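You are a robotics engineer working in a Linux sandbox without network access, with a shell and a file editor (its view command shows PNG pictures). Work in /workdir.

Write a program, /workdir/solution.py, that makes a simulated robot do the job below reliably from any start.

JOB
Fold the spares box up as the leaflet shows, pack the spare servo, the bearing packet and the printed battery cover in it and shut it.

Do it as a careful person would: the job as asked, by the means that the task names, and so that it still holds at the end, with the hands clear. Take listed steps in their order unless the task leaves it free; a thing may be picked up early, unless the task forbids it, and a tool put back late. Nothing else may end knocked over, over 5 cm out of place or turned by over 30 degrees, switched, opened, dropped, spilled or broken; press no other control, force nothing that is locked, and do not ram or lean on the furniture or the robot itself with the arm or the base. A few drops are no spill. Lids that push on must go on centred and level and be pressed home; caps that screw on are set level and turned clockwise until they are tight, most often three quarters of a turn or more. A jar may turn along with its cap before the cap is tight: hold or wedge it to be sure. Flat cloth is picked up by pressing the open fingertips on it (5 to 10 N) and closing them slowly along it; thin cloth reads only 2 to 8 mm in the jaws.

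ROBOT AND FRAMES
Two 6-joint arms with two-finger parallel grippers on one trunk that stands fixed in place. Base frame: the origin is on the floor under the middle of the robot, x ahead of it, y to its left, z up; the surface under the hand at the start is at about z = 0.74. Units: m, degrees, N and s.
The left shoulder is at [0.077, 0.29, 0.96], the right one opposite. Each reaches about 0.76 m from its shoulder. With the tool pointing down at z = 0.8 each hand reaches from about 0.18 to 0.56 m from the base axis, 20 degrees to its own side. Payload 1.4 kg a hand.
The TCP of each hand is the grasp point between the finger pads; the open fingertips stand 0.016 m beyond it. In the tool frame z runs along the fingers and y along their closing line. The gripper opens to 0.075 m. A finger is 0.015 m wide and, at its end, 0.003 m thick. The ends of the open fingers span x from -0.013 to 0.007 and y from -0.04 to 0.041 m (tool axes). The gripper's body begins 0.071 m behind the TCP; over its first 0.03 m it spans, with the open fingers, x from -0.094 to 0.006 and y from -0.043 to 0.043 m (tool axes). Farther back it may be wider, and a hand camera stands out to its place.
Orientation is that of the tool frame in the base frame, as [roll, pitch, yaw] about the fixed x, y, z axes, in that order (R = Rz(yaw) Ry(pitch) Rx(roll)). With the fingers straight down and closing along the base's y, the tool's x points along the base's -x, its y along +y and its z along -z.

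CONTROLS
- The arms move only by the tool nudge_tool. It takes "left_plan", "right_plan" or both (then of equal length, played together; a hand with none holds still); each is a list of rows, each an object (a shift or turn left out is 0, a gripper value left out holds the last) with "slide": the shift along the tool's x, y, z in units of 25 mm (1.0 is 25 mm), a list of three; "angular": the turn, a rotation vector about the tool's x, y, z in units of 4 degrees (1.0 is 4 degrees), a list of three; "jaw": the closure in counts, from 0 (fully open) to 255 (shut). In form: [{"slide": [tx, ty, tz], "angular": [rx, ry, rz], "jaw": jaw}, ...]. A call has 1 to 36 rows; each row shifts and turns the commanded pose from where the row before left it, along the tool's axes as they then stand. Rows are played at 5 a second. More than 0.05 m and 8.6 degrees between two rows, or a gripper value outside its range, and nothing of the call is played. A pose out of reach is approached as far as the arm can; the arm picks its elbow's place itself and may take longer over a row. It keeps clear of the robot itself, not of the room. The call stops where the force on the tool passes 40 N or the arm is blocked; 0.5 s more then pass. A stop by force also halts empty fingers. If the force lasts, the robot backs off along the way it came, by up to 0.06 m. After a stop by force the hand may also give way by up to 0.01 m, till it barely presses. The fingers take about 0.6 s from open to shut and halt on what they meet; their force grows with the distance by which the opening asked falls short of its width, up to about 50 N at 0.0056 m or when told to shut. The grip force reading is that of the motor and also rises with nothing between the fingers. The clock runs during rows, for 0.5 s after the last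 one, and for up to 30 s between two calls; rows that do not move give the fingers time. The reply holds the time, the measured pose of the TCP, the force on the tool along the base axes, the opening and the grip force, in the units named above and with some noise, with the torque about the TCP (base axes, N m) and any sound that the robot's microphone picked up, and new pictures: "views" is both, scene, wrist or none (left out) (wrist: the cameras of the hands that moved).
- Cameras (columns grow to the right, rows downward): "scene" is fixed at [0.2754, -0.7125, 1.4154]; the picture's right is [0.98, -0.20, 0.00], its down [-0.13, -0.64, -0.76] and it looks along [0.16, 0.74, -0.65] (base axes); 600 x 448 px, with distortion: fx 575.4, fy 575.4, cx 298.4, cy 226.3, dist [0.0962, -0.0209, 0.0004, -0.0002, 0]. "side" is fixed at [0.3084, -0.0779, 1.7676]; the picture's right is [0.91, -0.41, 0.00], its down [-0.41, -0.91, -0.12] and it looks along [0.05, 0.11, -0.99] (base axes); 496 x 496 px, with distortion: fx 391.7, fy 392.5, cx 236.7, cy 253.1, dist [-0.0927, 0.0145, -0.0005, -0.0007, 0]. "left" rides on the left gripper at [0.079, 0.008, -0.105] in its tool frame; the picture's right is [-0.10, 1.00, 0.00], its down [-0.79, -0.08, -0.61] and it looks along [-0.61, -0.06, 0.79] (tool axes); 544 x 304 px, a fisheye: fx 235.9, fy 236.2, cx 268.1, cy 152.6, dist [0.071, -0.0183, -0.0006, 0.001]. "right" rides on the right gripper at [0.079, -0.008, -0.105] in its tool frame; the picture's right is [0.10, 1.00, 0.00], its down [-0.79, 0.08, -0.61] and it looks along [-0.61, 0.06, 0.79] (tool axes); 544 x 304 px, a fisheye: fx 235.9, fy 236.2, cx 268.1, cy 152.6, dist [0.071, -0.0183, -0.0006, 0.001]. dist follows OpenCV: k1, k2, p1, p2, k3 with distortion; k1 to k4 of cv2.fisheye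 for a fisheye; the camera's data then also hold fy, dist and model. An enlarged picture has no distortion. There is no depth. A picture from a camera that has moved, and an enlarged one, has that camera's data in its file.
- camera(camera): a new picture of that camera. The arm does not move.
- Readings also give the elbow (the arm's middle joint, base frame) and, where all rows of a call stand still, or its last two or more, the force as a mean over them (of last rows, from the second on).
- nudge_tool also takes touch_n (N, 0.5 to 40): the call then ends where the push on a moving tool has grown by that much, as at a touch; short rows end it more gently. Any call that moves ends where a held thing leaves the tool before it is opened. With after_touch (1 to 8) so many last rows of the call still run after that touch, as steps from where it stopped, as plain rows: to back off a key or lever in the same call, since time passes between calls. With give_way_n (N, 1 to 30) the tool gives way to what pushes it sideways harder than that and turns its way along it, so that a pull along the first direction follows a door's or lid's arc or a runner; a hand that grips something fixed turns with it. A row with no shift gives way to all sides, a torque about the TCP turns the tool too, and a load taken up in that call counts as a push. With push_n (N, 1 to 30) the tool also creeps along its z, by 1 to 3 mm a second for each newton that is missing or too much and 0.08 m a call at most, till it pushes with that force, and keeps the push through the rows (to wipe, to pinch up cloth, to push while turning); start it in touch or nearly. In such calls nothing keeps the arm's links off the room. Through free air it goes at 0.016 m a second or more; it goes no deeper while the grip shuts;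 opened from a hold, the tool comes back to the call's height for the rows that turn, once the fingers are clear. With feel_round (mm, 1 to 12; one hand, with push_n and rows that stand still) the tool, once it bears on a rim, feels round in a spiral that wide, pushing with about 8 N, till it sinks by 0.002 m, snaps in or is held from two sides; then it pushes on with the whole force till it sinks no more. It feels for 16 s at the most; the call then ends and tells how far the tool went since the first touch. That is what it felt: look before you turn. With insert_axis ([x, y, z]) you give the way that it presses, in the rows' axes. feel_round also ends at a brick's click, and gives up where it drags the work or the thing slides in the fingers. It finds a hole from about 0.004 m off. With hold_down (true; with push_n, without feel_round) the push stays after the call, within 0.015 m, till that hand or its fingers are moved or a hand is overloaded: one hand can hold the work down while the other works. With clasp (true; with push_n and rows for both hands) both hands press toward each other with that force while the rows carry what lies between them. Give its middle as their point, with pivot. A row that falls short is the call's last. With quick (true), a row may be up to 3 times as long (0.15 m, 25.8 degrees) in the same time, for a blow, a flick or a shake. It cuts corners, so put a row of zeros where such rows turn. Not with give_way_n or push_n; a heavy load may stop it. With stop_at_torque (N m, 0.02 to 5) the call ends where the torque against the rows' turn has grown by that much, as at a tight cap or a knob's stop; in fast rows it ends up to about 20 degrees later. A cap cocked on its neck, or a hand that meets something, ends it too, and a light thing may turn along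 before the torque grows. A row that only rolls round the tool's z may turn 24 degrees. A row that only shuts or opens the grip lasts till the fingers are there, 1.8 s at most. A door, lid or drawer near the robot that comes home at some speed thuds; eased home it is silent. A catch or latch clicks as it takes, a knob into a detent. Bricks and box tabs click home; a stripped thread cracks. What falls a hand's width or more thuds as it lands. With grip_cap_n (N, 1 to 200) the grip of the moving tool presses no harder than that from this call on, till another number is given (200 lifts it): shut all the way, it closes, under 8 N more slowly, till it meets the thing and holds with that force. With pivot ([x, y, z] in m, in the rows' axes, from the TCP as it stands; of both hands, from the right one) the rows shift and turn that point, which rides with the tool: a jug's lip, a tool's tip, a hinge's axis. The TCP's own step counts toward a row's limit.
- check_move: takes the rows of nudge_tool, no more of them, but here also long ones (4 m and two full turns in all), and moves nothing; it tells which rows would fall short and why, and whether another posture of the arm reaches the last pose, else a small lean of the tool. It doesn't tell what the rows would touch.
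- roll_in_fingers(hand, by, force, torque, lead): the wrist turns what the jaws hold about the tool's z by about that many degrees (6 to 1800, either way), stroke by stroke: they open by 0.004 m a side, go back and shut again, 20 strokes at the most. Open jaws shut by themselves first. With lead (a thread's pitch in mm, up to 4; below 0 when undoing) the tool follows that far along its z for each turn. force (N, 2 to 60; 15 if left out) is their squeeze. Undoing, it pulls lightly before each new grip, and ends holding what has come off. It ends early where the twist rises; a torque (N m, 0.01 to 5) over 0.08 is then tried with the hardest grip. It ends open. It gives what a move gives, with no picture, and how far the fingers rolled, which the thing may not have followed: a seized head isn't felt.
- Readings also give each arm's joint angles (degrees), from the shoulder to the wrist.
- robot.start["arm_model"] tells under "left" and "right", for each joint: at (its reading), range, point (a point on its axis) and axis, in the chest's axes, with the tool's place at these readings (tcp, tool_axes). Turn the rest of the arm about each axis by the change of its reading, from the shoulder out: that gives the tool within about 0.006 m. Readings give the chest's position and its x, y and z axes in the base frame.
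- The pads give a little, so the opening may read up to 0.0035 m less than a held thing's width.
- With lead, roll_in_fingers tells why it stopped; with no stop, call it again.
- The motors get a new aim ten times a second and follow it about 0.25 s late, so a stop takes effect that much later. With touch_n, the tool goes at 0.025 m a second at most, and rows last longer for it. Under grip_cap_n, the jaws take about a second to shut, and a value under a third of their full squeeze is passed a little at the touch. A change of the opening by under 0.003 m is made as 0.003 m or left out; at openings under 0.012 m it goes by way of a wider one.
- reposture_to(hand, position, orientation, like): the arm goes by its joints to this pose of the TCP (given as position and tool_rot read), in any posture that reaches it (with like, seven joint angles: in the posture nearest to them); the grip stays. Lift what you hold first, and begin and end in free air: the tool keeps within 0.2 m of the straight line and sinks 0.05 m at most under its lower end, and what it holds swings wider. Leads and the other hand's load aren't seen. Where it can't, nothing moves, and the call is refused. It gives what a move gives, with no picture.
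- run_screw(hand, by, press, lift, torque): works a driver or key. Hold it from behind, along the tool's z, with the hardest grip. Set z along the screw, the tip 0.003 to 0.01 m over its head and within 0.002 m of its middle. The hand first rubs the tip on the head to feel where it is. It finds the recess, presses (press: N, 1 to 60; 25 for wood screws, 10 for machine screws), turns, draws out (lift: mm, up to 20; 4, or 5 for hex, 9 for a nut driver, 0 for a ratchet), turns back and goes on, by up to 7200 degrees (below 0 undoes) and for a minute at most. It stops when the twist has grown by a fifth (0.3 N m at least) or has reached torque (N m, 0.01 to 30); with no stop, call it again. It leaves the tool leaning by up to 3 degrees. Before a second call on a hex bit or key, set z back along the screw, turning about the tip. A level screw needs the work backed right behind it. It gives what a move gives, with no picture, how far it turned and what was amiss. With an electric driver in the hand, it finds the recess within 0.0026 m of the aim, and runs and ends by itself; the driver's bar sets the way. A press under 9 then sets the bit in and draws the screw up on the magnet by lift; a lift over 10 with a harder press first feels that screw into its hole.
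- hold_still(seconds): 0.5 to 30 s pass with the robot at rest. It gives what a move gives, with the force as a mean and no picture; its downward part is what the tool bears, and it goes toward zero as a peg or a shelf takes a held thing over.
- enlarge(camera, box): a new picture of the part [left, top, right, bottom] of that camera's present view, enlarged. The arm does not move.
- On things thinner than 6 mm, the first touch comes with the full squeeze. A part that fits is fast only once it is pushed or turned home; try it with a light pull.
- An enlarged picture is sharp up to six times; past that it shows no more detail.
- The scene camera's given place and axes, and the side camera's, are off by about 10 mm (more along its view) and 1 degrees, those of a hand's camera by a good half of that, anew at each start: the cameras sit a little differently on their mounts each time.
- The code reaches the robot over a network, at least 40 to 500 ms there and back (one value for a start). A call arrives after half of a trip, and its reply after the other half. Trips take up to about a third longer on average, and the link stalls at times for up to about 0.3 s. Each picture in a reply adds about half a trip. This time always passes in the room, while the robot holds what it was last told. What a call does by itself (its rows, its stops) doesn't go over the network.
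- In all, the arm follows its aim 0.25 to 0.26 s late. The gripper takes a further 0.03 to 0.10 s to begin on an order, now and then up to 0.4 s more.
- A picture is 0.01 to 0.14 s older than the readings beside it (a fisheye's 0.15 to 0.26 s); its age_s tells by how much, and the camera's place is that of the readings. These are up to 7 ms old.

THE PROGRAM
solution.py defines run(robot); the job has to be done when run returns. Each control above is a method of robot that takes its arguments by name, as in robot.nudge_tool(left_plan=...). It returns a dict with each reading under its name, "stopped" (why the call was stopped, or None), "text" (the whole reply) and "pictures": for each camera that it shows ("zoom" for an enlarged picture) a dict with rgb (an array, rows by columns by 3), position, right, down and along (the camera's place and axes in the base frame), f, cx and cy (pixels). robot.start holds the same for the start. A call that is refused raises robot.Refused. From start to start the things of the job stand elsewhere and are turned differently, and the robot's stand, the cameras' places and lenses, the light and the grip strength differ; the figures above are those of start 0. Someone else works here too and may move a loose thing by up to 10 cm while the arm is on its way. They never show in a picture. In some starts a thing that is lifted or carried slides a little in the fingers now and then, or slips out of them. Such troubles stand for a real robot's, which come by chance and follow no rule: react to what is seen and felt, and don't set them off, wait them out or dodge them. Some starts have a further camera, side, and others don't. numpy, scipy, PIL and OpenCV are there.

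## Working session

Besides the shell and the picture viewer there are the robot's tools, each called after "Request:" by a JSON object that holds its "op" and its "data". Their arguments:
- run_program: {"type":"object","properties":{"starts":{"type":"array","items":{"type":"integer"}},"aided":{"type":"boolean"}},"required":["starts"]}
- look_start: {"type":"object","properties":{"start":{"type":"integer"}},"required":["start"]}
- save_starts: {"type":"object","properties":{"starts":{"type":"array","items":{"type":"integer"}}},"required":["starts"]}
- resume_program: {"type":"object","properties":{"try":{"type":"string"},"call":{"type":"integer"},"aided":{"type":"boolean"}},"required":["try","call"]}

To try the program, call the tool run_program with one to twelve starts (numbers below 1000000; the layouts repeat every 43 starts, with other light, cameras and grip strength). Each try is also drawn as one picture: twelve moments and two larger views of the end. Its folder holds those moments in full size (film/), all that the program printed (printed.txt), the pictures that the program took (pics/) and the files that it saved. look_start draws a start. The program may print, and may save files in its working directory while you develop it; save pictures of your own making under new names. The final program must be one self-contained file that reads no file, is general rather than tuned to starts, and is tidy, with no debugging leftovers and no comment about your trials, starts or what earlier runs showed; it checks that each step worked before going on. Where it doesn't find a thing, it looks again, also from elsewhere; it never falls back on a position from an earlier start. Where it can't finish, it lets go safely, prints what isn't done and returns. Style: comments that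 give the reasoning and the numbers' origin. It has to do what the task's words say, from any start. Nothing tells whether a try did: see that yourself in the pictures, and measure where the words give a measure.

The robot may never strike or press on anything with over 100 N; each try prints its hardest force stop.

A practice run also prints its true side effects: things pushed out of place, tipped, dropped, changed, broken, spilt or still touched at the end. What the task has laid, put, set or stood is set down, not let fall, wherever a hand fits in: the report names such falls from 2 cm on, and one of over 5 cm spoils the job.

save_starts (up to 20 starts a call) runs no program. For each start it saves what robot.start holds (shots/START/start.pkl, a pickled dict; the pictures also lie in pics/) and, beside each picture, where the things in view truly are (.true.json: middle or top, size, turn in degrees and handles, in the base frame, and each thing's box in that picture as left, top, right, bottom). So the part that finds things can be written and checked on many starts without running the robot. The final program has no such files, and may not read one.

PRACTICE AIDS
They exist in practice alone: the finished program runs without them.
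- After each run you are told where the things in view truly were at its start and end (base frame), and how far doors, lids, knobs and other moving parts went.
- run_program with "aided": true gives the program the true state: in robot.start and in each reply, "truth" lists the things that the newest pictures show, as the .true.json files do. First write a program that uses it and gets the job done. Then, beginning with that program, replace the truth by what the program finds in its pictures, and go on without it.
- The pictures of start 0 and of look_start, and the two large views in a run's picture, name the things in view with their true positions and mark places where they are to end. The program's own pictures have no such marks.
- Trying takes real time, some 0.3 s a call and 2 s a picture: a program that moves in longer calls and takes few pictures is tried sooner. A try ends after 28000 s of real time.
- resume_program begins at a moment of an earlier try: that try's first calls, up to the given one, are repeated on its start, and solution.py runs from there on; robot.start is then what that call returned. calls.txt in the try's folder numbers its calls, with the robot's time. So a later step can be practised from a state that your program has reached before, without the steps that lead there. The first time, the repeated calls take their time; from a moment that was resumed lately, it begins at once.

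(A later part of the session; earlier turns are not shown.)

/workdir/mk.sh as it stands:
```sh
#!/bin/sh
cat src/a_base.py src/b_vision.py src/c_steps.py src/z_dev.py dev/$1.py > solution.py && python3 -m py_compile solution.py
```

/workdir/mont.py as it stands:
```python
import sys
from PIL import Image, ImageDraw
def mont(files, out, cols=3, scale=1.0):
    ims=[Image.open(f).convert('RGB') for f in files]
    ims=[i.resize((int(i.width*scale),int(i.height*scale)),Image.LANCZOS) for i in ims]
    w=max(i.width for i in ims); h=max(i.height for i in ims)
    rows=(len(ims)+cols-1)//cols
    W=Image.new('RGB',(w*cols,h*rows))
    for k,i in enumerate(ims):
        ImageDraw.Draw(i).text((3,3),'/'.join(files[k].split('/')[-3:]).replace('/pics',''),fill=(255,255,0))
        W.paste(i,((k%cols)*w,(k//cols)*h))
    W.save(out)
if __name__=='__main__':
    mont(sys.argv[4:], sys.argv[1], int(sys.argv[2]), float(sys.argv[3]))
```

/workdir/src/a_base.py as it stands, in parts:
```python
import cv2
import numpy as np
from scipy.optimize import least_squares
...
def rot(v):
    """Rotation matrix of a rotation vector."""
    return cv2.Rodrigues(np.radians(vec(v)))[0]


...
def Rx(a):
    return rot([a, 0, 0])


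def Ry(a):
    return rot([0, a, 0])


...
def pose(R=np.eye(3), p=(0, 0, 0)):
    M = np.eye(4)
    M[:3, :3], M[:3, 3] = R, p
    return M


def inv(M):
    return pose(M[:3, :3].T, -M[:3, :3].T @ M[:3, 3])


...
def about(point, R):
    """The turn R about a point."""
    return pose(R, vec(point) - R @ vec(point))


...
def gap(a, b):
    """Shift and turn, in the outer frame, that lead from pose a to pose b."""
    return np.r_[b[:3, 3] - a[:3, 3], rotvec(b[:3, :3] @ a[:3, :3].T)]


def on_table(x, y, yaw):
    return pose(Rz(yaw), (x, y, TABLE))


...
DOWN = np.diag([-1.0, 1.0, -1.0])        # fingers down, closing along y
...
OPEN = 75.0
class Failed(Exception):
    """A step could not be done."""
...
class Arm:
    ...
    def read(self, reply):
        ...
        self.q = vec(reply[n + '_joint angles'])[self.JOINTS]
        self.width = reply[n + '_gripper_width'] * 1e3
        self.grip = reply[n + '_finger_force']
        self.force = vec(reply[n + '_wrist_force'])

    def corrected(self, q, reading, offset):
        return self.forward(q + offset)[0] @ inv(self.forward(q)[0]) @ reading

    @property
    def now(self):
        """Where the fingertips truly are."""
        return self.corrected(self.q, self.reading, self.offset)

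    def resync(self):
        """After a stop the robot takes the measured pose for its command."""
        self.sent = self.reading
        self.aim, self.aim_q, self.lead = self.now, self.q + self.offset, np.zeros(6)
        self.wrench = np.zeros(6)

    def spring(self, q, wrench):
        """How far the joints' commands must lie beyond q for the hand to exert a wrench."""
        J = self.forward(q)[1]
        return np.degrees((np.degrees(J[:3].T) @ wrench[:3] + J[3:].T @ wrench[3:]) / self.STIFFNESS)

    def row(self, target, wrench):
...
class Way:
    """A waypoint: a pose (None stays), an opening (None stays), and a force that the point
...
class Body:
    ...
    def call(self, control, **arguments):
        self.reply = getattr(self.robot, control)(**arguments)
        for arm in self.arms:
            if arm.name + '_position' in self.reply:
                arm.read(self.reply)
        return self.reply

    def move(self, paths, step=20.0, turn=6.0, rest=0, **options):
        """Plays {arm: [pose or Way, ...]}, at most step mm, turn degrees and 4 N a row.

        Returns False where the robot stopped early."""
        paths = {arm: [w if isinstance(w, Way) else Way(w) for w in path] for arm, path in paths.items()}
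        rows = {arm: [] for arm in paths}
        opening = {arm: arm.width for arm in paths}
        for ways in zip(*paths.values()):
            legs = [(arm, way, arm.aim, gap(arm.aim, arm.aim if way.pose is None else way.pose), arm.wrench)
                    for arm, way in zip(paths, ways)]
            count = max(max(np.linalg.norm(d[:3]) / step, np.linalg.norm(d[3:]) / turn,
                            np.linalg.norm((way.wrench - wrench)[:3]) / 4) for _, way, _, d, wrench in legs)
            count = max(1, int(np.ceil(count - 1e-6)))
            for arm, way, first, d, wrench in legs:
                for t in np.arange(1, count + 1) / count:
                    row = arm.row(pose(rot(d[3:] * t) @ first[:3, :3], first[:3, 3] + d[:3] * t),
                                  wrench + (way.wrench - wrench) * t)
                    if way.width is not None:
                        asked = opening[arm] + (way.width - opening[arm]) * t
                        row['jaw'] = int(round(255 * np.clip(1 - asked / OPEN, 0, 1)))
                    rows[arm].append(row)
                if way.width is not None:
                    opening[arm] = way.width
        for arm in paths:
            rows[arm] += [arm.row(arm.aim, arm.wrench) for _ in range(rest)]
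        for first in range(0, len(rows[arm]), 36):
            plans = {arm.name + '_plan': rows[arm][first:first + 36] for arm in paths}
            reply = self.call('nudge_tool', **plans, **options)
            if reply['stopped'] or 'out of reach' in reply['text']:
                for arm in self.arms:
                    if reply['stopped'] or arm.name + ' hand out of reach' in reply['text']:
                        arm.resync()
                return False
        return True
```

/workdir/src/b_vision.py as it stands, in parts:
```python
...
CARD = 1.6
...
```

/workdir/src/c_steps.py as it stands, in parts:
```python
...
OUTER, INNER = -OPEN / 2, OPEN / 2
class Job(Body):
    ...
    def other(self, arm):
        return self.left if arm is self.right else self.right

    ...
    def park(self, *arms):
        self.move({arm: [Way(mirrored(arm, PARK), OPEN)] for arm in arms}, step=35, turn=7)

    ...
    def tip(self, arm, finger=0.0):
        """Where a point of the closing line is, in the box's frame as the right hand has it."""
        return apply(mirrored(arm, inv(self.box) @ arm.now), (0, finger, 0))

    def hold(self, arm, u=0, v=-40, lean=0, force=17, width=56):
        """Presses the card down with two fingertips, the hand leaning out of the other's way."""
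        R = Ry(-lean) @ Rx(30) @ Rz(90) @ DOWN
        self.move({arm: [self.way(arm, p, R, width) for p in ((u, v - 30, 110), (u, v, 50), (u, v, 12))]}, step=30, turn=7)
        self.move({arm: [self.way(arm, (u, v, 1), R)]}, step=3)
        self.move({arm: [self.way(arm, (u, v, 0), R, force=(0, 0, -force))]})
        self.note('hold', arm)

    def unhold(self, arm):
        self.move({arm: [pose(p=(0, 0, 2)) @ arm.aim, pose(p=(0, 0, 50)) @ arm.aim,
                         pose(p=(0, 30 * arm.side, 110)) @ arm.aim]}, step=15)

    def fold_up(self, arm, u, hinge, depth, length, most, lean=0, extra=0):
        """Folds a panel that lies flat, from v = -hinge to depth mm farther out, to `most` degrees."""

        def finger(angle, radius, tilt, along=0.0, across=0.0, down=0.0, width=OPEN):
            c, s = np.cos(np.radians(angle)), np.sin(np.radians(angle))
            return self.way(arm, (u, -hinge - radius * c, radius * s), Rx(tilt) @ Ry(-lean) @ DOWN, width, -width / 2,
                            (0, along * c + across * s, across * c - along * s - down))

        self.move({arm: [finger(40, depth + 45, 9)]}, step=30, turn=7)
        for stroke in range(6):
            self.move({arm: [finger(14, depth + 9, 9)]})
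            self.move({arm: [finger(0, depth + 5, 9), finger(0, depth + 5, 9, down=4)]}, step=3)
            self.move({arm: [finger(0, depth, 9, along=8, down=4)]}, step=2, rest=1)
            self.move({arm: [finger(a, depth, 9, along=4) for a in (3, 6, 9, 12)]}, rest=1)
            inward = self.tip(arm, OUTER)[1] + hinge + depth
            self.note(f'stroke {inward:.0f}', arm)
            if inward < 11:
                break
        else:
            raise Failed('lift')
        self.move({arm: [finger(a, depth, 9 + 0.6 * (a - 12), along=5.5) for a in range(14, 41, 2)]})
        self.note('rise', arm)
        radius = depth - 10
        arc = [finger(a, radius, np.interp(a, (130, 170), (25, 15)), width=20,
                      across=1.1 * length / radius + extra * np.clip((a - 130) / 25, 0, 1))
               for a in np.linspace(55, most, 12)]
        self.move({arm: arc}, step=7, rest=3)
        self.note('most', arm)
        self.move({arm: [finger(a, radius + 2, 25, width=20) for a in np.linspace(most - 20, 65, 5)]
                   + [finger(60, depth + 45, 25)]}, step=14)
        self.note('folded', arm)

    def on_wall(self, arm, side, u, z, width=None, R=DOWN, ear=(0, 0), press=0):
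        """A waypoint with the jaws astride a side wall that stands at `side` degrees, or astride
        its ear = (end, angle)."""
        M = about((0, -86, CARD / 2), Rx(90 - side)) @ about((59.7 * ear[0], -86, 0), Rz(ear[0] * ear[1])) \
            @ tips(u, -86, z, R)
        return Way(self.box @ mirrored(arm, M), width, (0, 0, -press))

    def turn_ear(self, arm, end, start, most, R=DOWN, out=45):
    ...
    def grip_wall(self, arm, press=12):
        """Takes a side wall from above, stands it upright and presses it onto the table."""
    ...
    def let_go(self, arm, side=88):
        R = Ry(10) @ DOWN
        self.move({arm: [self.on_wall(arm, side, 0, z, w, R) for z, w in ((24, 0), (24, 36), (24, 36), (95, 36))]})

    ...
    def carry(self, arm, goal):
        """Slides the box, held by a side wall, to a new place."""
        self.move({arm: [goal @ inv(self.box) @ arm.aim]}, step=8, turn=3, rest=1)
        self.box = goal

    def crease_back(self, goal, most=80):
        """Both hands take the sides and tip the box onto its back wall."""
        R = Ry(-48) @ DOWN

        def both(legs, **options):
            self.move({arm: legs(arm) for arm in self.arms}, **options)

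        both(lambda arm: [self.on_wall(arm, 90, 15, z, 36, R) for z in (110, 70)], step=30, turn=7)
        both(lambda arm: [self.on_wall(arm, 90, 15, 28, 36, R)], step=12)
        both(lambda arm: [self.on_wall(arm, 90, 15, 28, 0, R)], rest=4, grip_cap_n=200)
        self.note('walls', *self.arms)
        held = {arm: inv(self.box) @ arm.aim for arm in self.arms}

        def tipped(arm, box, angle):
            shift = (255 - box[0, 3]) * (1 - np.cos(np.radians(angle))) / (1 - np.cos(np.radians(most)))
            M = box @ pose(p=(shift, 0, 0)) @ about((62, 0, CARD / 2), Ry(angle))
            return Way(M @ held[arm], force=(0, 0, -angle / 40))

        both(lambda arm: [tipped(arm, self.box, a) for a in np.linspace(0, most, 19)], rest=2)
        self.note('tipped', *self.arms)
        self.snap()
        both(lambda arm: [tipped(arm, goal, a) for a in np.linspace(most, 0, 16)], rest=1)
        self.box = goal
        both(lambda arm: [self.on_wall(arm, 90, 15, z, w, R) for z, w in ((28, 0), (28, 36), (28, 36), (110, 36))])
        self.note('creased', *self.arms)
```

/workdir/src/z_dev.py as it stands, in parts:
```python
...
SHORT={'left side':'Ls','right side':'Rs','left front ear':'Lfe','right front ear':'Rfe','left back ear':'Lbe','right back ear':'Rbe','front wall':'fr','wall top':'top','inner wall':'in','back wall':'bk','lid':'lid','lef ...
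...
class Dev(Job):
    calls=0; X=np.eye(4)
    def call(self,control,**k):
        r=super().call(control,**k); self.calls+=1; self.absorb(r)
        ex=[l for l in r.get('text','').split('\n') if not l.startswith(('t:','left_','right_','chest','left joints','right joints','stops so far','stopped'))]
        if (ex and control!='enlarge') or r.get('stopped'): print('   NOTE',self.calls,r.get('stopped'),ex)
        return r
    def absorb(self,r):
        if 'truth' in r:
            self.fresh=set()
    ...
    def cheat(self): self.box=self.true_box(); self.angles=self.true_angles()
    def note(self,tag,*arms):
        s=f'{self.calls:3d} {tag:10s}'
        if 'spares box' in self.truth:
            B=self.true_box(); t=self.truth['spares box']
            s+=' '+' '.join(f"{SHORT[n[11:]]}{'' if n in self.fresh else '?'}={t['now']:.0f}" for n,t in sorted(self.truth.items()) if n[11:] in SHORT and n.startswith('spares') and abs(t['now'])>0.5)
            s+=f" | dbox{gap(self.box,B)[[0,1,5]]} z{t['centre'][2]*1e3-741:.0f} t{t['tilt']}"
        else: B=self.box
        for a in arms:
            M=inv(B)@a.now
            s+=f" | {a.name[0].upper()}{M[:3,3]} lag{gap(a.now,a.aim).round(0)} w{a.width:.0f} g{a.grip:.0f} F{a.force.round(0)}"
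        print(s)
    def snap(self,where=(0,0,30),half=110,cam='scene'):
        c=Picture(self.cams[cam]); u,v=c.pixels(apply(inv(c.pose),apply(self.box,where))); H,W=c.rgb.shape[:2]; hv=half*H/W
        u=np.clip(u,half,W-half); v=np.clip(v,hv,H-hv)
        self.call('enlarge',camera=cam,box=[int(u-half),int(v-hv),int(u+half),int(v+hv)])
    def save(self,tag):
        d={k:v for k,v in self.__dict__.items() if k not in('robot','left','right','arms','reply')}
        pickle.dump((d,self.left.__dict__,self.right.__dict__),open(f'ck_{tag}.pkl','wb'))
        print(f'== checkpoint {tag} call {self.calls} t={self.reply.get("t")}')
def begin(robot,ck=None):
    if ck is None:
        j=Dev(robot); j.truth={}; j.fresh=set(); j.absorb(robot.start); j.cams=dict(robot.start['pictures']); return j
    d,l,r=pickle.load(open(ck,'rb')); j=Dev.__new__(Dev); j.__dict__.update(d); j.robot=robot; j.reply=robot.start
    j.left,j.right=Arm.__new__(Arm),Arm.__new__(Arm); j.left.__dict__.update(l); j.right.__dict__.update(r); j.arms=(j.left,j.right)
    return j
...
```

```bash
cd /workdir && ./lg 250 | sed 's/Lbe=9. Lfe=.. //; s/Rbe?*=9. Rfe=.. //; s/fr?*=.. in?*=.. //'; d=$(ls -d runs/* | tail -1); python3 mont.py /tmp/a.png 3 0.6 $(ls $d/pics/*zoom.png | tail -3)
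```

```text
# runs/039_start6
165 wall       Lw?=1 Ls=91 Rw?=1 Rs=89 top=90 | dbox[ 1.  -0.   0.3] z0 t0 | L[-0.5 84.5 23.7] lag[-0.  1.  0.  0. -0. -0.] w1 g52 F[-3.  2.  1.]
167 carried    Lw?=1 Ls=91 Rw?=1 Rs=89 top=90 | dbox[-0.5  1.1  0.1] z0 t0 | L[ 1.8 85.9 94.8] lag[-1. -1.  0. -0.  0. -0.] w36 g0 F[-0. -1. -2.]
171 hold       Lbe=91 Lfe?=90 Lw=1 Ls=91 Rbe=91 Rfe?=90 Rw=1 Rs?=89 top?=90 | dbox[0. 0. 0.] z0 t0 | L[170.2  41.7   4.3] lag[ 5. -2. -4.  0. -1. -1.] w56 g0 F[-1.  1. 22.]
176 stroke 5   Lw=1 Ls=91 Rbe=91 Rfe?=90 Rw=4 Rs=89 top?=90 | dbox[0. 0. 0.] z0 t0 | R[187.2 -87.6  12. ] lag[ 3. -4.  4. -1. -0.  0.] w75 g2 F[ 2. -2. -1.]
177 rise       Lbe=91 Lfe?=90 Lw=1 Ls=91 Rs=89 top?=90 | dbox[0. 0. 0.] z0 t0 | R[174.5 -66.   37.9] lag[ 16. -19.   9.  -3.  -2.  -2.] w74 g0 F[ 3.  1. -1.]
178 most       Lbe=91 Lfe?=90 Lw=1 Ls=91 Rs=89 top?=90 | dbox[ 1. -0.  0.] z0 t0 | R[172.3 -35.2   3.3] lag[17. -0.  2.  0. -3. -0.] w20 g0 F[-2. -1.  7.]
179 folded     Lw=1 Ls=91 Rbe=91 Rfe?=90 Rs=89 top?=90 | dbox[ 1. -0.  0.] z0 t0 | R[186.1 -95.   91.9] lag[ 3.  1.  4.  0. -1.  0.] w74 g0 F[-3.  0. -1.]
185 hold       Lbe=91 Lfe?=90 Lw=1 Ls=91 Rs=89 top?=90 | dbox[0. 0. 0.] z0 t0 | R[166.3 -40.1   1.8] lag[ 9.  0. -2.  0. -2.  1.] w56 g0 F[-1. -2. 22.]
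190 stroke 4   Lbe=91 Lfe?=90 Lw=4 Ls=91 Rs=89 top?=90 | dbox[0. 0. 0.] z0 t0 | L[189.3  88.4  12.5] lag[ 1.  3.  3.  1. -0. -0.] w74 g2 F[-0.  3. -2.]
191 rise       Lbe=91 Lfe?=90 Ls=91 Rs=89 top?=90 | dbox[0. 0. 0.] z0 t0 | L[177.1  66.8  38.6] lag[13. 18.  8.  3. -2.  1.] w74 g0 F[ 2. -1. -0.]
192 most       Lbe=91 Lfe?=90 Ls=91 Rs=89 top?=90 | dbox[0. 0. 0.] z0 t0 | L[175.4  36.3   4.2] lag[15. -1.  1.  0. -3.  0.] w20 g0 F[-3.  1.  8.]
193 folded     Lbe=91 Lfe?=90 Ls=91 Rs=89 top?=90 | dbox[0. 0. 0.] z0 t0 | L[190.1  96.3  93.6] lag[-0. -2.  2.  0. -0. -0.] w74 g0 F[-3.  0. -0.]
197 wings      Ls=91 Rs=89 top?=90 | dbox[0. 0. 0.] z0 t0
== checkpoint wings call 197 t=None
   NOTE 198 None ['left hand out of reach, approached as far as the arm can: row 7 (row 7: the arm would meet the other arm; short by 0.005 m and 1.0 degrees)']
200 walls      Ls=91 Rs=89 top=90 | dbox[-1.   2.  -0.5] z1 t1 | L[13.3 86.3 24.1] lag[ 2. -2.  4. -0. -0. -0.] w1 g52 F[ 1. -0.  2.] | R[ 17.  -84.1  68.7] lag[ -0.  -4. -41.  -1.   0.   0.] w0 g40 F[-0. -0.  
201 tipped     bk=77 Lbe=89 Lfe=90 Lw=1 Ls=89 Rs=89 top=90 | dbox[-13.   -1.8  -0.8] z61 t77 | L[23.3 86.1 52.2] lag[-6.  2. -0.  1.  2. -0.] w1 g52 F[-3.  2.  4.] | R[ 34.2 -73.8  77.3] lag[-15. -10. -26.  -3.   5.  -0.] w0
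204 creased    bk=28 Lbe=89 Lfe=90 Lw=1 Ls=90 Rs=89 top=90 | dbox[ 0.5 -0.  -0.4] z0 t0 | L[ 13.8  85.2 109.9] lag[ 0.  1.  0.  0.  0. -0.] w36 g0 F[ 0.  0. -2.] | R[ 17.9 -82.3 154.2] lag[ -3.  -4. -44.  -1.   0.   0.] w36 
206 end        bk?=28 Lbe=89 Lfe=90 Lw?=1 Ls=90 Rs=89 top=90 | dbox[ 0.5 -0.  -0.4] z0 t0
== checkpoint open call 206 t=None
```

```bash
cd /workdir
python3 - <<'EOF'
s=open('src/a_base.py').read()
s=s.replace("import cv2\n","import re\n\nimport cv2\n",1)
old=s[s.index("        rows = {arm: [] for arm in paths}"):]
new='''        rows = {arm: [] for arm in paths}
        opening = {arm: arm.width for arm in paths}
        for ways in zip(*paths.values()):
            legs = [(arm, way, arm.aim, gap(arm.aim, arm.aim if way.pose is None else way.pose), arm.wrench)
                    for arm, way in zip(paths, ways)]
            count = max(max(np.linalg.norm(d[:3]) / step, np.linalg.norm(d[3:]) / turn,
                            np.linalg.norm((way.wrench - wrench)[:3]) / 4) for _, way, _, d, wrench in legs)
            count = max(1, int(np.ceil(count - 1e-6)))
            for arm, way, first, d, wrench in legs:
                for t in np.arange(1, count + 1) / count:
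                    row = arm.row(pose(rot(d[3:] * t) @ first[:3, :3], first[:3, 3] + d[:3] * t),
                                  wrench + (way.wrench - wrench) * t)
                    if way.width is not None:
                        asked = opening[arm] + (way.width - opening[arm]) * t
                        row['jaw'] = int(round(255 * np.clip(1 - asked / OPEN, 0, 1)))
                    rows[arm].append((row, arm.command))
                if way.width is not None:
                    opening[arm] = way.width
        for arm in paths:
            rows[arm] += [(arm.row(arm.aim, arm.wrench), arm.command) for _ in range(rest)]
        for first in range(0, len(rows[arm]), 36):
            plans = {arm.name + '_plan': [row for row, _ in rows[arm][first:first + 36]] for arm in paths}
            reply = self.call('nudge_tool', **plans, **options)
            short = dict(re.findall(r'(left|right) hand out of reach\\D*(\\d+)', reply['text']))
            if reply['stopped'] or short:
                for arm in self.arms:
                    if reply['stopped'] or arm.name in short:
                        arm.resync()
                    elif arm in paths:   # a row that falls short is the last for both hands
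                        arm.command = rows[arm][first + min(map(int, short.values())) - 1][1]
                return False
        return True
'''
s=s.replace(old,new)
s=s.replace('''    def resync(self):''','''    @property
    def command(self):
        return self.sent, self.aim, self.aim_q, self.lead, self.wrench

    @command.setter
    def command(self, state):
        self.sent, self.aim, self.aim_q, self.lead, self.wrench = state

    def resync(self):''')
open('src/a_base.py','w').write(s)

s=open('src/c_steps.py').read()
old=s[s.index("    def fold_up("):s.index("    def on_wall(")]
new='''    def fold_up(self, arm, u, hinge, depth, length, most, lean=0, extra=0):
        """Folds a panel that lies flat, from v = -hinge to depth mm farther out, to `most` degrees."""

        def finger(angle, radius, tilt, along=0.0, across=0.0, down=0.0, width=OPEN):
            c, s = np.cos(np.radians(angle)), np.sin(np.radians(angle))
            R = Rx(tilt) @ Ry(-lean * np.clip(angle / 90 - 0.5, 0, 1)) @ DOWN
            return self.way(arm, (u, -hinge - radius * c, radius * s), R, width, -width / 2,
                            (0, along * c + across * s, across * c - along * s - down))

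        def slipped():
            _, v, z = self.tip(arm, OUTER)
            self.note(f'r {depth - np.hypot(v + hinge, z):.0f}', arm)
            return np.hypot(v + hinge, z) < depth - 10

        self.move({arm: [finger(40, depth + 45, 9)]}, step=30, turn=7)
        for stroke in range(6):
            self.move({arm: [finger(14, depth + 9, 9)]})
            self.move({arm: [finger(0, depth + 5, 9), finger(0, depth + 5, 9, down=4)]}, step=3)
            self.move({arm: [finger(0, depth, 9, along=8, down=4)]}, step=2, rest=1)
            self.move({arm: [finger(a, depth, 9, along=4) for a in (3, 6, 9, 12)]}, rest=1)
            if slipped() or stroke == 0:
                continue
            self.move({arm: [finger(a, depth, 9 + 0.6 * (a - 12), along=5.5) for a in range(14, 41, 2)]})
            if not slipped():
                break
            self.move({arm: [finger(45, depth + 20, 15)]})
        else:
            raise Failed('lift')
        radius = depth - 10
        arc = [finger(a, radius, np.interp(a, (130, 170), (25, 15)), width=20,
                      across=1.1 * length / radius + extra * np.clip((a - 130) / 25, 0, 1))
               for a in np.linspace(55, most, 12)]
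        self.move({arm: arc}, step=7, rest=3)
        self.note('most', arm)
        self.move({arm: [finger(a, radius + 2, 25, width=20) for a in np.linspace(most - 20, 65, 5)]
                   + [finger(60, depth + 45, 25)]}, step=14)
        self.note('folded', arm)

'''
s=s.replace(old,new)
s=s[:s.index("    def crease_back(")]+'''    def crease_back(self, arm, goal, most=88):
        """Takes a side wall and tips the box onto its back wall."""
        R = Ry(-54) @ DOWN
        self.move({arm: [self.on_wall(arm, 90, 20, z, 36, R) for z in (110, 70)]}, step=30, turn=7)
        self.move({arm: [self.on_wall(arm, 90, 20, 30, 36, R)]}, step=12)
        self.move({arm: [self.on_wall(arm, 90, 20, 30, 0, R)]}, rest=4, grip_cap_n=200)
        self.note('wall', arm)
        held = inv(self.box) @ arm.aim

        def tipped(box, angle):
            shift = (240 - box[0, 3]) * (1 - np.cos(np.radians(angle))) / (1 - np.cos(np.radians(most)))
            M = box @ pose(p=(shift, 0, 0)) @ about((62, 0, CARD / 2), Ry(angle))
            return Way(M @ held, force=(0, 0, -angle / 25))

        self.move({arm: [tipped(self.box, a) for a in np.linspace(0, most, 19)]}, rest=2)
        self.note('tipped', arm)
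        self.move({arm: [tipped(goal, a) for a in np.linspace(most, 0, 16)]}, rest=1)
        self.box = goal
        self.move({arm: [self.on_wall(arm, 90, 20, z, w, R) for z, w in ((30, 0), (30, 36), (30, 36), (110, 36))]})
        self.note('creased', arm)
'''
open('src/c_steps.py','w').write(s)
s=open('src/z_dev.py').read()
s=s.replace("""if n[11:] in SHORT and n.startswith('spares') and abs(t['now'])>0.5)""","""if n[11:] in SHORT and n.startswith('spares') and abs(t['now'])>0.5 and not (self.quiet and SHORT[n[11:]] in self.quiet and abs(t['now']-90)<3))""")
s=s.replace("calls=0; X=np.eye(4)","calls=0; X=np.eye(4); quiet=()")
open('src/z_dev.py','w').write(s)
EOF
cat > dev/x9.py <<'EOF'
def experiment(robot):
    j=begin(robot,'/workdir/runs/038_start6/ck_front.pkl'); L,R=j.arms; j.quiet='fr in top Lbe Lfe Ls Rbe Rfe Rs'.split()
    j.cheat(); j.grip_wall(L,press=0); j.carry(L,on_table(305,0,0)); j.let_go(L,90); j.note('carried',L); j.park(L)
    for arm in (R,L):
        o=j.other(arm); j.cheat(); j.hold(o,170,lean=5)
        j.cheat(); j.fold_up(arm,182,82.4,47.1,106,176,lean=12,extra=3); j.park(arm); j.unhold(o); j.park(o)
    j.snap((100,0,30),140); j.note('wings'); j.save('wings')
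    j.cheat(); j.grip_wall(L,press=0); j.carry(L,on_table(350,0,0)); j.let_go(L,90)
    j.cheat(); j.crease_back(L,on_table(350,0,0)); j.park(L,R); j.snap((100,0,30),140); j.note('end'); j.save('open')
EOF
./mk.sh x9
```

```text
(no output)
```

Request:
{"op": "resume_program", "data": {"try": "038_start6", "call": 161, "aided": true}}

```text
start 6: the program ran to its end; ended at 598 s after 78 calls; force stops 0; side effects: none; picture: runs/040_start6/film.png
truly, at the start (base frame, m): spares box middle [0.373, 0.037, 0.741], turned -91.0 degrees; spare servo middle [0.334, 0.242, 0.75], turned -49.0 degrees; spares box inside top [0.374, 0.037, 0.742], turned -91.0 degrees; bearing packet middle [0.511, 0.222, 0.749], turned 95.0 degrees; printed battery cover middle [0.392, -0.167, 0.749], turned 151.0 degrees; spares box right front ear middle [0.281, -0.074, 0.741], turned to -0.0 degrees (shut 90.0, open 0.0); spares box left side middle [0.375, 0.15, 0.741], turned to -0.0 degrees (shut 90.0, open 0.0); spares box left front ear middle [0.286, 0.152, 0.741], turned to -0.0 degrees (shut 90.0, open 0.0); spares box right side middle [0.37, -0.076, 0.741], turned to -0.0 degrees (shut 90.0, open 0.0); spares box front wall middle [0.284, 0.039, 0.741], turned to -0.0 degrees (shut 90.0, open 0.0); spares box wall top middle [0.254, 0.04, 0.741], turned to -0.0 degrees (shut 90.0, open 0.0); spares box inner wall middle [0.225, 0.04, 0.741], turned to -0.0 degrees (shut 90.0, open 0.0); spares box left back ear middle [0.464, 0.148, 0.741], turned to 0.0 degrees (shut 90.0, open 0.0); white tray middle [0.465, 0.405, 0.758], turned -90.0 degrees; spares box right back ear middle [0.459, -0.077, 0.741], turned to 0.0 degrees (shut 90.0,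 open 0.0); orange plug middle [0.345, -0.262, 0.746], turned -90.0 degrees
truly, at the end (base frame, m): spares box middle [0.362, 0.007, 0.741], turned -90.0 degrees; spare servo middle [0.334, 0.242, 0.75], turned -49.0 degrees; spares box inside top [0.364, 0.007, 0.742], turned -90.0 degrees; bearing packet middle [0.511, 0.222, 0.749], turned 95.0 degrees; printed battery cover middle [0.456, -0.169, 0.749], turned 150.0 degrees; orange plug middle [0.345, -0.262, 0.746], turned -90.0 degrees; yellow plug middle [0.3, -0.382, 0.746], turned -90.0 degrees; red plug middle [0.435, -0.262, 0.746], turned -90.0 degrees; blue plug middle [0.39, -0.382, 0.746], turned -90.0 degrees; spares box left side middle [0.362, 0.092, 0.768], turned to 91.1 degrees (shut 90.0, open 0.0); spares box right side middle [0.363, -0.079, 0.768], turned to 89.2 degrees (shut 90.0, open 0.0); spares box left front ear middle [0.302, 0.063, 0.767], turned to 89.6 degrees (shut 90.0, open 0.0); white tray middle [0.465, 0.405, 0.758], turned -90.0 degrees; spares box left back ear middle [0.422, 0.064, 0.767], turned to 89.4 degrees (shut 90.0, open 0.0); spares box right back ear middle [0.422, -0.051, 0.768], turned to 89.6 degrees (shut 90.0, open 0.0); spares box wall top middle [0.302, 0.007, 0.795], turned to 89.8 degrees (shut 90.0, open 0.0)
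truly, parts that move: spares box right front ear turns from 90 (shut) to 0 (open) degrees: -0 at the start, -0 to -0 on the way, -0 at the end; spares box left side turns from 90 (shut) to 0 (open) degrees: -0 at the start, -0 to 91.4 on the way, 91.1 at the end; spares box left front ear turns from 90 (shut) to 0 (open) degrees: -0 at the start, -0 to 89.6 on the way, 89.6 at the end; spares box right side turns from 90 (shut) to 0 (open) degrees: -0 at the start, -0 to 89.3 on the way, 89.2 at the end; spares box front wall turns from 90 (shut) to 0 (open) degrees: -0 at the start, -0 to 89.5 on the way, 89.5 at the end; spares box wall top turns from 90 (shut) to 0 (open) degrees: -0 at the start, -0 to 89.9 on the way, 89.8 at the end; spares box inner wall turns from 90 (shut) to 0 (open) degrees: -0 at the start, -0 to -0 on the way, -0 at the end; spares box left back ear turns from 90 (shut) to 0 (open) degrees: 0 at the start, 0 to 91 on the way, 89.4 at the end
```

```bash
cd /workdir && ./lg 220; d=$(ls -d runs/* | tail -1); python3 mont.py /tmp/a.png 2 0.7 $(ls $d/pics/*zoom.png | tail -2)
```

```text
# runs/040_start6
165 wall       Lw=1 Rw?=1 | dbox[ 3.  -0.   0.3] z2 t0 | L[-2.6 84.9 23.2] lag[ 0.  0.  1.  0. -0. -0.] w1 g52 F[ 1.  1. -1.]
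167 carried    Lw=1 Rw?=1 | dbox[0.5 1.4 0.1] z0 t0 | L[ 0.9 85.3 95.5] lag[-1. -1. -0.  0.  0.  0.] w36 g0 F[-0.  0. -1.]
171 hold       Lw=1 Rw=1 | dbox[0. 0. 0.] z0 t0 | L[163.9  43.3   0.5] lag[ 6. -3. -0. -0. -1. -1.] w57 g0 F[ 1.  1. 21.]
176 r 4        Lw=1 Rw=6 | dbox[0. 0. 0.] z0 t0 | R[177.7 -88.   11.8] lag[ 4. -3.  4. -1. -1.  1.] w75 g1 F[ 0. -4. -1.]
180 r 4        Lw=1 Rw=8 | dbox[0. 0. 0.] z0 t0 | R[178.5 -87.8  12.2] lag[ 4. -4.  3. -1. -1.  0.] w75 g2 F[-2. -5. -1.]
181 r 21       Lw=1 | dbox[0. 0. 0.] z0 t0 | R[174.4 -66.2  38.2] lag[  8. -19.   8.  -3.  -1.  -1.] w74 g0 F[ 4.  1. -1.]
186 r 23       Lw=1 Rw=1 | dbox[0. 0. 0.] z0 t0 | R[180.6 -69.4  14.5] lag[  1. -22.   1.  -3.   0.  -0.] w74 g0 F[-2. -1. -1.]
190 r 19       Lw=1 | dbox[0. 0. 0.] z0 t0 | R[176.5 -72.3  15.8] lag[  6. -19.  -0.  -2.  -0.  -1.] w74 g0 F[ 4.  2. -1.]
194 r 5        Lw=1 Rw=2 | dbox[0. 0. 0.] z0 t0 | R[180.1 -87.2   9.4] lag[ 2. -4.  6. -1. -1.  0.] w75 g2 F[ 4. -3. -1.]
195 r 21       Lw=1 Rw=1 | dbox[0. 0. 0.] z0 t0 | R[175.3 -66.4  37.7] lag[  7. -18.   9.  -3.  -1.  -1.] w74 g0 F[ 3.  0. -0.]
200 r 5        Lw=1 Rw=7 | dbox[0. 0. 0.] z0 t0 | R[182.6 -87.1  12. ] lag[-1. -4.  4. -1.  0.  0.] w75 g1 F[ 6. -1. -1.]
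201 r 5        Lw=1 Rw=15 | dbox[0. 0. 0.] z0 t0 | R[181.3 -88.9  27.6] lag[ 1.  4. 19.  2.  0. -0.] w75 g2 F[ 4. -2. -2.]
202 most       Lw=1 Rw=4 | dbox[0. 0. 0.] z0 t0 | R[168.7 -34.4   3. ] lag[13. -1.  2. -0. -3. -0.] w22 g0 F[-3. -3.  8.]
203 folded     Lw=1 Rw=4 | dbox[0. 0. 0.] z0 t0 | R[178.5 -94.2  91.5] lag[ 3. -0.  4. -0. -0. -0.] w74 g0 F[-0.  0. -1.]
209 hold       Lw=1 Rw=4 | dbox[0. 0. 0.] z0 t0 | R[163.7 -41.2   0.4] lag[ 6.  1. -0.  0. -1.  1.] w56 g0 F[-1. -1. 20.]
214 r 4        Lw=5 Rw=4 | dbox[0. 0. 0.] z0 t0 | L[182.3  88.3  10.5] lag[-0.  3.  5.  1. -0. -0.] w74 g2 F[-1.  4. -2.]
218 r 4        Lw=2 Rw=4 | dbox[0. 1. 0.] z0 t0 | L[182.2  87.    7.7] lag[-0.  3.  8.  1. -0. -0.] w74 g2 F[ 2.  3. -1.]
219 r 5        Lw=17 Rw=4 | dbox[0. 1. 0.] z0 t0 | L[181.4  87.7  29.3] lag[ 1. -4. 17. -1. -0.  0.] w74 g2 F[ 1.  3. -2.]
220 most       Lw=172 Rw=4 | dbox[ 0.   1.  -0.5] z0 t0 | L[179.4  34.6   8.7] lag[ 2.  2. -3.  1. -1. -0.] w20 g0 F[-2.  2.  8.]
221 folded     Lw=94 Rw=4 | dbox[ 0.   1.  -0.5] z0 t0 | L[182.1  96.   93. ] lag[-1. -1.  3.  0. -0.  0.] w75 g0 F[-0.  0. -1.]
225 wings      Lw?=94 Rw?=4 | dbox[ 0.   1.  -0.5] z0 t0
== checkpoint wings call 225 t=None
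229 wall       Lw=94 Rw?=4 | dbox[1. 1. 0.] z0 t0 | L[-1.4 84.5 22.8] lag[ 0. -0.  1.  0. -0. -0.] w1 g52 F[-3.  2.  0.]
234 wall       Lw=94 Rw?=4 | dbox[-1.   3.  -0.6] z1 t1 | L[19.1 85.8 26.8] lag[ 1. -3.  3. -0. -0.  0.] w1 g51 F[1. 0. 2.]
235 tipped     bk=85 Lw=94 Rw?=4 | dbox[-35.    0.4   1.7] z63 t85 | L[24.7 83.7 44. ] lag[-9.  1. -0.  1.  2. -0.] w1 g52 F[-2.  0.  4.]
237 creased    bk=30 Lw=94 Rw?=4 | dbox[-1.5  2.9 -0.7] z0 t0 | L[ 21.4  83.6 110.1] lag[-1. -0. -0.  0.  0.  0.] w36 g0 F[ 1.  0. -2.]
239 end        bk?=30 Lw?=94 Rw?=4 | dbox[-1.5  2.9 -0.7] z0 t0
== checkpoint open call 239 t=None
```

```bash
cd /workdir && python3 - <<'EOF'
s=open('src/c_steps.py').read()
old=s[s.index("            self.move({arm: [finger(a, depth, 9, along=4) for a in (3, 6, 9, 12)]}, rest=1)"):s.index("        else:\n            raise Failed('lift')")]
new='''            self.move({arm: [finger(a, depth, 9 + 0.6 * a, along=7, across=length / depth * min(a / 13, 1))
                             for a in (5, 12, 19, 26, 33)]}, turn=8)
            if not slipped():
                break
            self.move({arm: [finger(40, depth + 20, 15)]})
            self.note('back', arm)
'''
s=s.replace(old,new)
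s=s.replace("def hold(self, arm, u=0, v=-40, lean=0, force=17, width=56):","def hold(self, arm, u=0, v=-40, lean=0, force=22, width=56):")
open('src/c_steps.py','w').write(s)
EOF
cat > dev/x9.py <<'EOF'
def experiment(robot):
    j=begin(robot,'/workdir/runs/038_start6/ck_front.pkl'); L,R=j.arms; j.quiet='fr in top Lbe Lfe Ls Rbe Rfe Rs'.split()
    j.cheat(); j.grip_wall(L,press=0); j.carry(L,on_table(305,0,0)); j.let_go(L,90); j.note('carried',L); j.park(L); j.save('carried')
    for arm in (R,L):
        o=j.other(arm); j.cheat(); j.hold(o,170,lean=5)
        j.cheat(); j.fold_up(arm,182,82.4,47.1,106,176,lean=12,extra=3); j.park(arm); j.unhold(o); j.park(o)
    j.snap((100,0,30),140); j.note('wings'); j.save('wings')
EOF
./mk.sh x9
```

```text
(no output)
```

Request:
{"op": "resume_program", "data": {"try": "038_start6", "call": 161, "aided": true}}

```text
start 6: the program ran to its end; ended at 527 s after 44 calls; force stops 0; side effects: none; picture: runs/041_start6/film.png
truly, at the start (base frame, m): spares box middle [0.373, 0.037, 0.741], turned -91.0 degrees; spare servo middle [0.334, 0.242, 0.75], turned -49.0 degrees; spares box inside top [0.374, 0.037, 0.742], turned -91.0 degrees; bearing packet middle [0.511, 0.222, 0.749], turned 95.0 degrees; printed battery cover middle [0.392, -0.167, 0.749], turned 151.0 degrees; spares box right front ear middle [0.281, -0.074, 0.741], turned to -0.0 degrees (shut 90.0, open 0.0); spares box left side middle [0.375, 0.15, 0.741], turned to -0.0 degrees (shut 90.0, open 0.0); spares box left front ear middle [0.286, 0.152, 0.741], turned to -0.0 degrees (shut 90.0, open 0.0); spares box right side middle [0.37, -0.076, 0.741], turned to -0.0 degrees (shut 90.0, open 0.0); spares box front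 wall middle [0.284, 0.039, 0.741], turned to -0.0 degrees (shut 90.0, open 0.0); spares box wall top middle [0.254, 0.04, 0.741], turned to -0.0 degrees (shut 90.0, open 0.0); spares box inner wall middle [0.225, 0.04, 0.741], turned to -0.0 degrees (shut 90.0, open 0.0); spares box left back ear middle [0.464, 0.148, 0.741], turned to 0.0 degrees (shut 90.0, open 0.0); white tray middle [0.465, 0.405, 0.758], turned -90.0 degrees; spares box right back ear middle [0.459, -0.077, 0.741], turned to 0.0 degrees (shut 90.0, open 0.0); orange plug middle [0.345, -0.262, 0.746], turned -90.0 degrees
truly, at the end (base frame, m): spares box middle [0.318, 0.003, 0.741], turned -89.0 degrees; spare servo middle [0.334, 0.242, 0.75], turned -49.0 degrees; spares box inside top [0.32, 0.003, 0.742], turned -89.0 degrees; bearing packet middle [0.511, 0.222, 0.749], turned 95.0 degrees; printed battery cover middle [0.456, -0.169, 0.749], turned 150.0 degrees; orange plug middle [0.345, -0.262, 0.746], turned -90.0 degrees; yellow plug middle [0.3, -0.382, 0.746], turned -90.0 degrees; red plug middle [0.435, -0.262, 0.746], turned -90.0 degrees; blue plug middle [0.39, -0.382, 0.746], turned -90.0 degrees; spares box right side middle [0.319, -0.083, 0.768], turned to 89.2 degrees (shut 90.0, open 0.0); spares box left side middle [0.317, 0.089, 0.768], turned to 91.3 degrees (shut 90.0, open 0.0); white tray middle [0.465, 0.405, 0.758], turned -90.0 degrees; spares box left front ear middle [0.258, 0.059, 0.767], turned to 89.6 degrees (shut 90.0, open 0.0); spares box right back ear middle [0.378, -0.053, 0.768], turned to 91.0 degrees (shut 90.0, open 0.0); spares box left back ear middle [0.377, 0.061, 0.767], turned to 91.0 degrees (shut 90.0, open 0.0); spares box wall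 top middle [0.258, 0.003, 0.795], turned to 89.8 degrees (shut 90.0, open 0.0)
truly, parts that move: spares box right front ear turns from 90 (shut) to 0 (open) degrees: -0 at the start, -0 to -0 on the way, -0 at the end; spares box left side turns from 90 (shut) to 0 (open) degrees: -0 at the start, -0 to 91.4 on the way, 91.3 at the end; spares box left front ear turns from 90 (shut) to 0 (open) degrees: -0 at the start, -0 to 89.6 on the way, 89.6 at the end; spares box right side turns from 90 (shut) to 0 (open) degrees: -0 at the start, -0 to 89.3 on the way, 89.2 at the end; spares box front wall turns from 90 (shut) to 0 (open) degrees: -0 at the start, -0 to 89.5 on the way, 89.5 at the end; spares box wall top turns from 90 (shut) to 0 (open) degrees: -0 at the start, -0 to 89.9 on the way, 89.8 at the end; spares box inner wall turns from 90 (shut) to 0 (open) degrees: -0 at the start, -0 to -0 on the way, -0 at the end; spares box left back ear turns from 90 (shut) to 0 (open) degrees: 0 at the start, 0 to 91 on the way, 91 at the end
```

```bash
cd /workdir && ./lg 220
```

```text
# runs/041_start6
165 wall       Lw=1 Rw?=1 | dbox[ 1.  -0.   0.3] z0 t0 | L[-1.4 84.5 23.3] lag[ 1.  1.  1.  0. -0. -0.] w1 g52 F[-2.  2. -0.]
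167 carried    Lw=1 Rw?=1 | dbox[ 0.5 -0.6  0.1] z0 t0 | L[ 0.6 87.4 95.5] lag[-1. -1. -0.  0.  0. -0.] w36 g0 F[-1.  0. -2.]
== checkpoint carried call 168 t=436.7
171 hold       Lw=1 Rw=1 | dbox[0. 0. 0.] z0 t0 | L[162.2  42.9  -1.1] lag[ 8. -3.  1. -1. -2. -1.] w57 g0 F[ 1.  0. 24.]
176 r 19       Lw=1 | dbox[0. 0. 0.] z0 t0 | R[173.6 -54.   50.1] lag[  8. -35.  -6.  -6.  -0.  -2.] w74 g0 F[ 4.  2. -1.]
177 back       Lw=1 | dbox[0. 0. 0.] z0 t0 | R[181.4 -95.8  55.1] lag[ 1. -2. -2. -1.  0.  0.] w74 g0 F[0. 0. 1.]
181 r 20       Lw=1 Rw=1 | dbox[0. 0. 0.] z0 t0 | R[174.8 -56.1  48.1] lag[  7. -33.  -4.  -6.  -0.  -2.] w74 g0 F[ 3.  1. -1.]
182 back       Lw=1 Rw=1 | dbox[0. 0. 0.] z0 t0 | R[180.3 -96.3  53.9] lag[ 2. -1. -1. -0. -0.  0.] w74 g0 F[-4. -2. -0.]
186 r 9        Lw=1 Rw=32 | dbox[0. 0. 0.] z0 t0 | R[178.4 -82.2  39.2] lag[ 4. -7.  5. -2. -1. -0.] w75 g2 F[-2. -4. -0.]
187 most       Lw=1 Rw=172 | dbox[0. 0. 0.] z0 t0 | R[176.  -35.7   7.3] lag[ 6. -0. -2.  0. -1. -0.] w20 g0 F[-2. -2.  9.]
188 folded     Lw=1 Rw=95 | dbox[0. 0. 0.] z0 t0 | R[178.9 -95.8  92.3] lag[ 3.  1.  3. -0. -0.  0.] w74 g0 F[-2. -0. -1.]
194 hold       Lw=1 Rw=95 | dbox[0. 0. 0.] z0 t0 | R[158.8 -41.6  -2.7] lag[11.  2.  3.  1. -2.  1.] w56 g0 F[ 1. -1. 24.]
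199 r 5        Lw=22 Rw=95 | dbox[0. 0. 0.] z0 t0 | L[179.9  87.6  36. ] lag[ 2.  1.  8.  0. -0.  0.] w75 g2 F[ 6.  4. -0.]
200 most       Lw=172 Rw=95 | dbox[0. 0. 0.] z0 t0 | L[177.8  35.    8.3] lag[ 4.  1. -3.  1. -1. -0.] w20 g0 F[-3.  2.  9.]
201 folded     Lw=94 Rw=95 | dbox[0. 0. 0.] z0 t0 | L[182.9  95.6  92.9] lag[-1. -1.  3.  0. -0.  0.] w74 g0 F[-2.  0. -1.]
205 wings      Lw?=94 Rw?=95 | dbox[-1.  0.  0.] z0 t0
== checkpoint wings call 205 t=None
```

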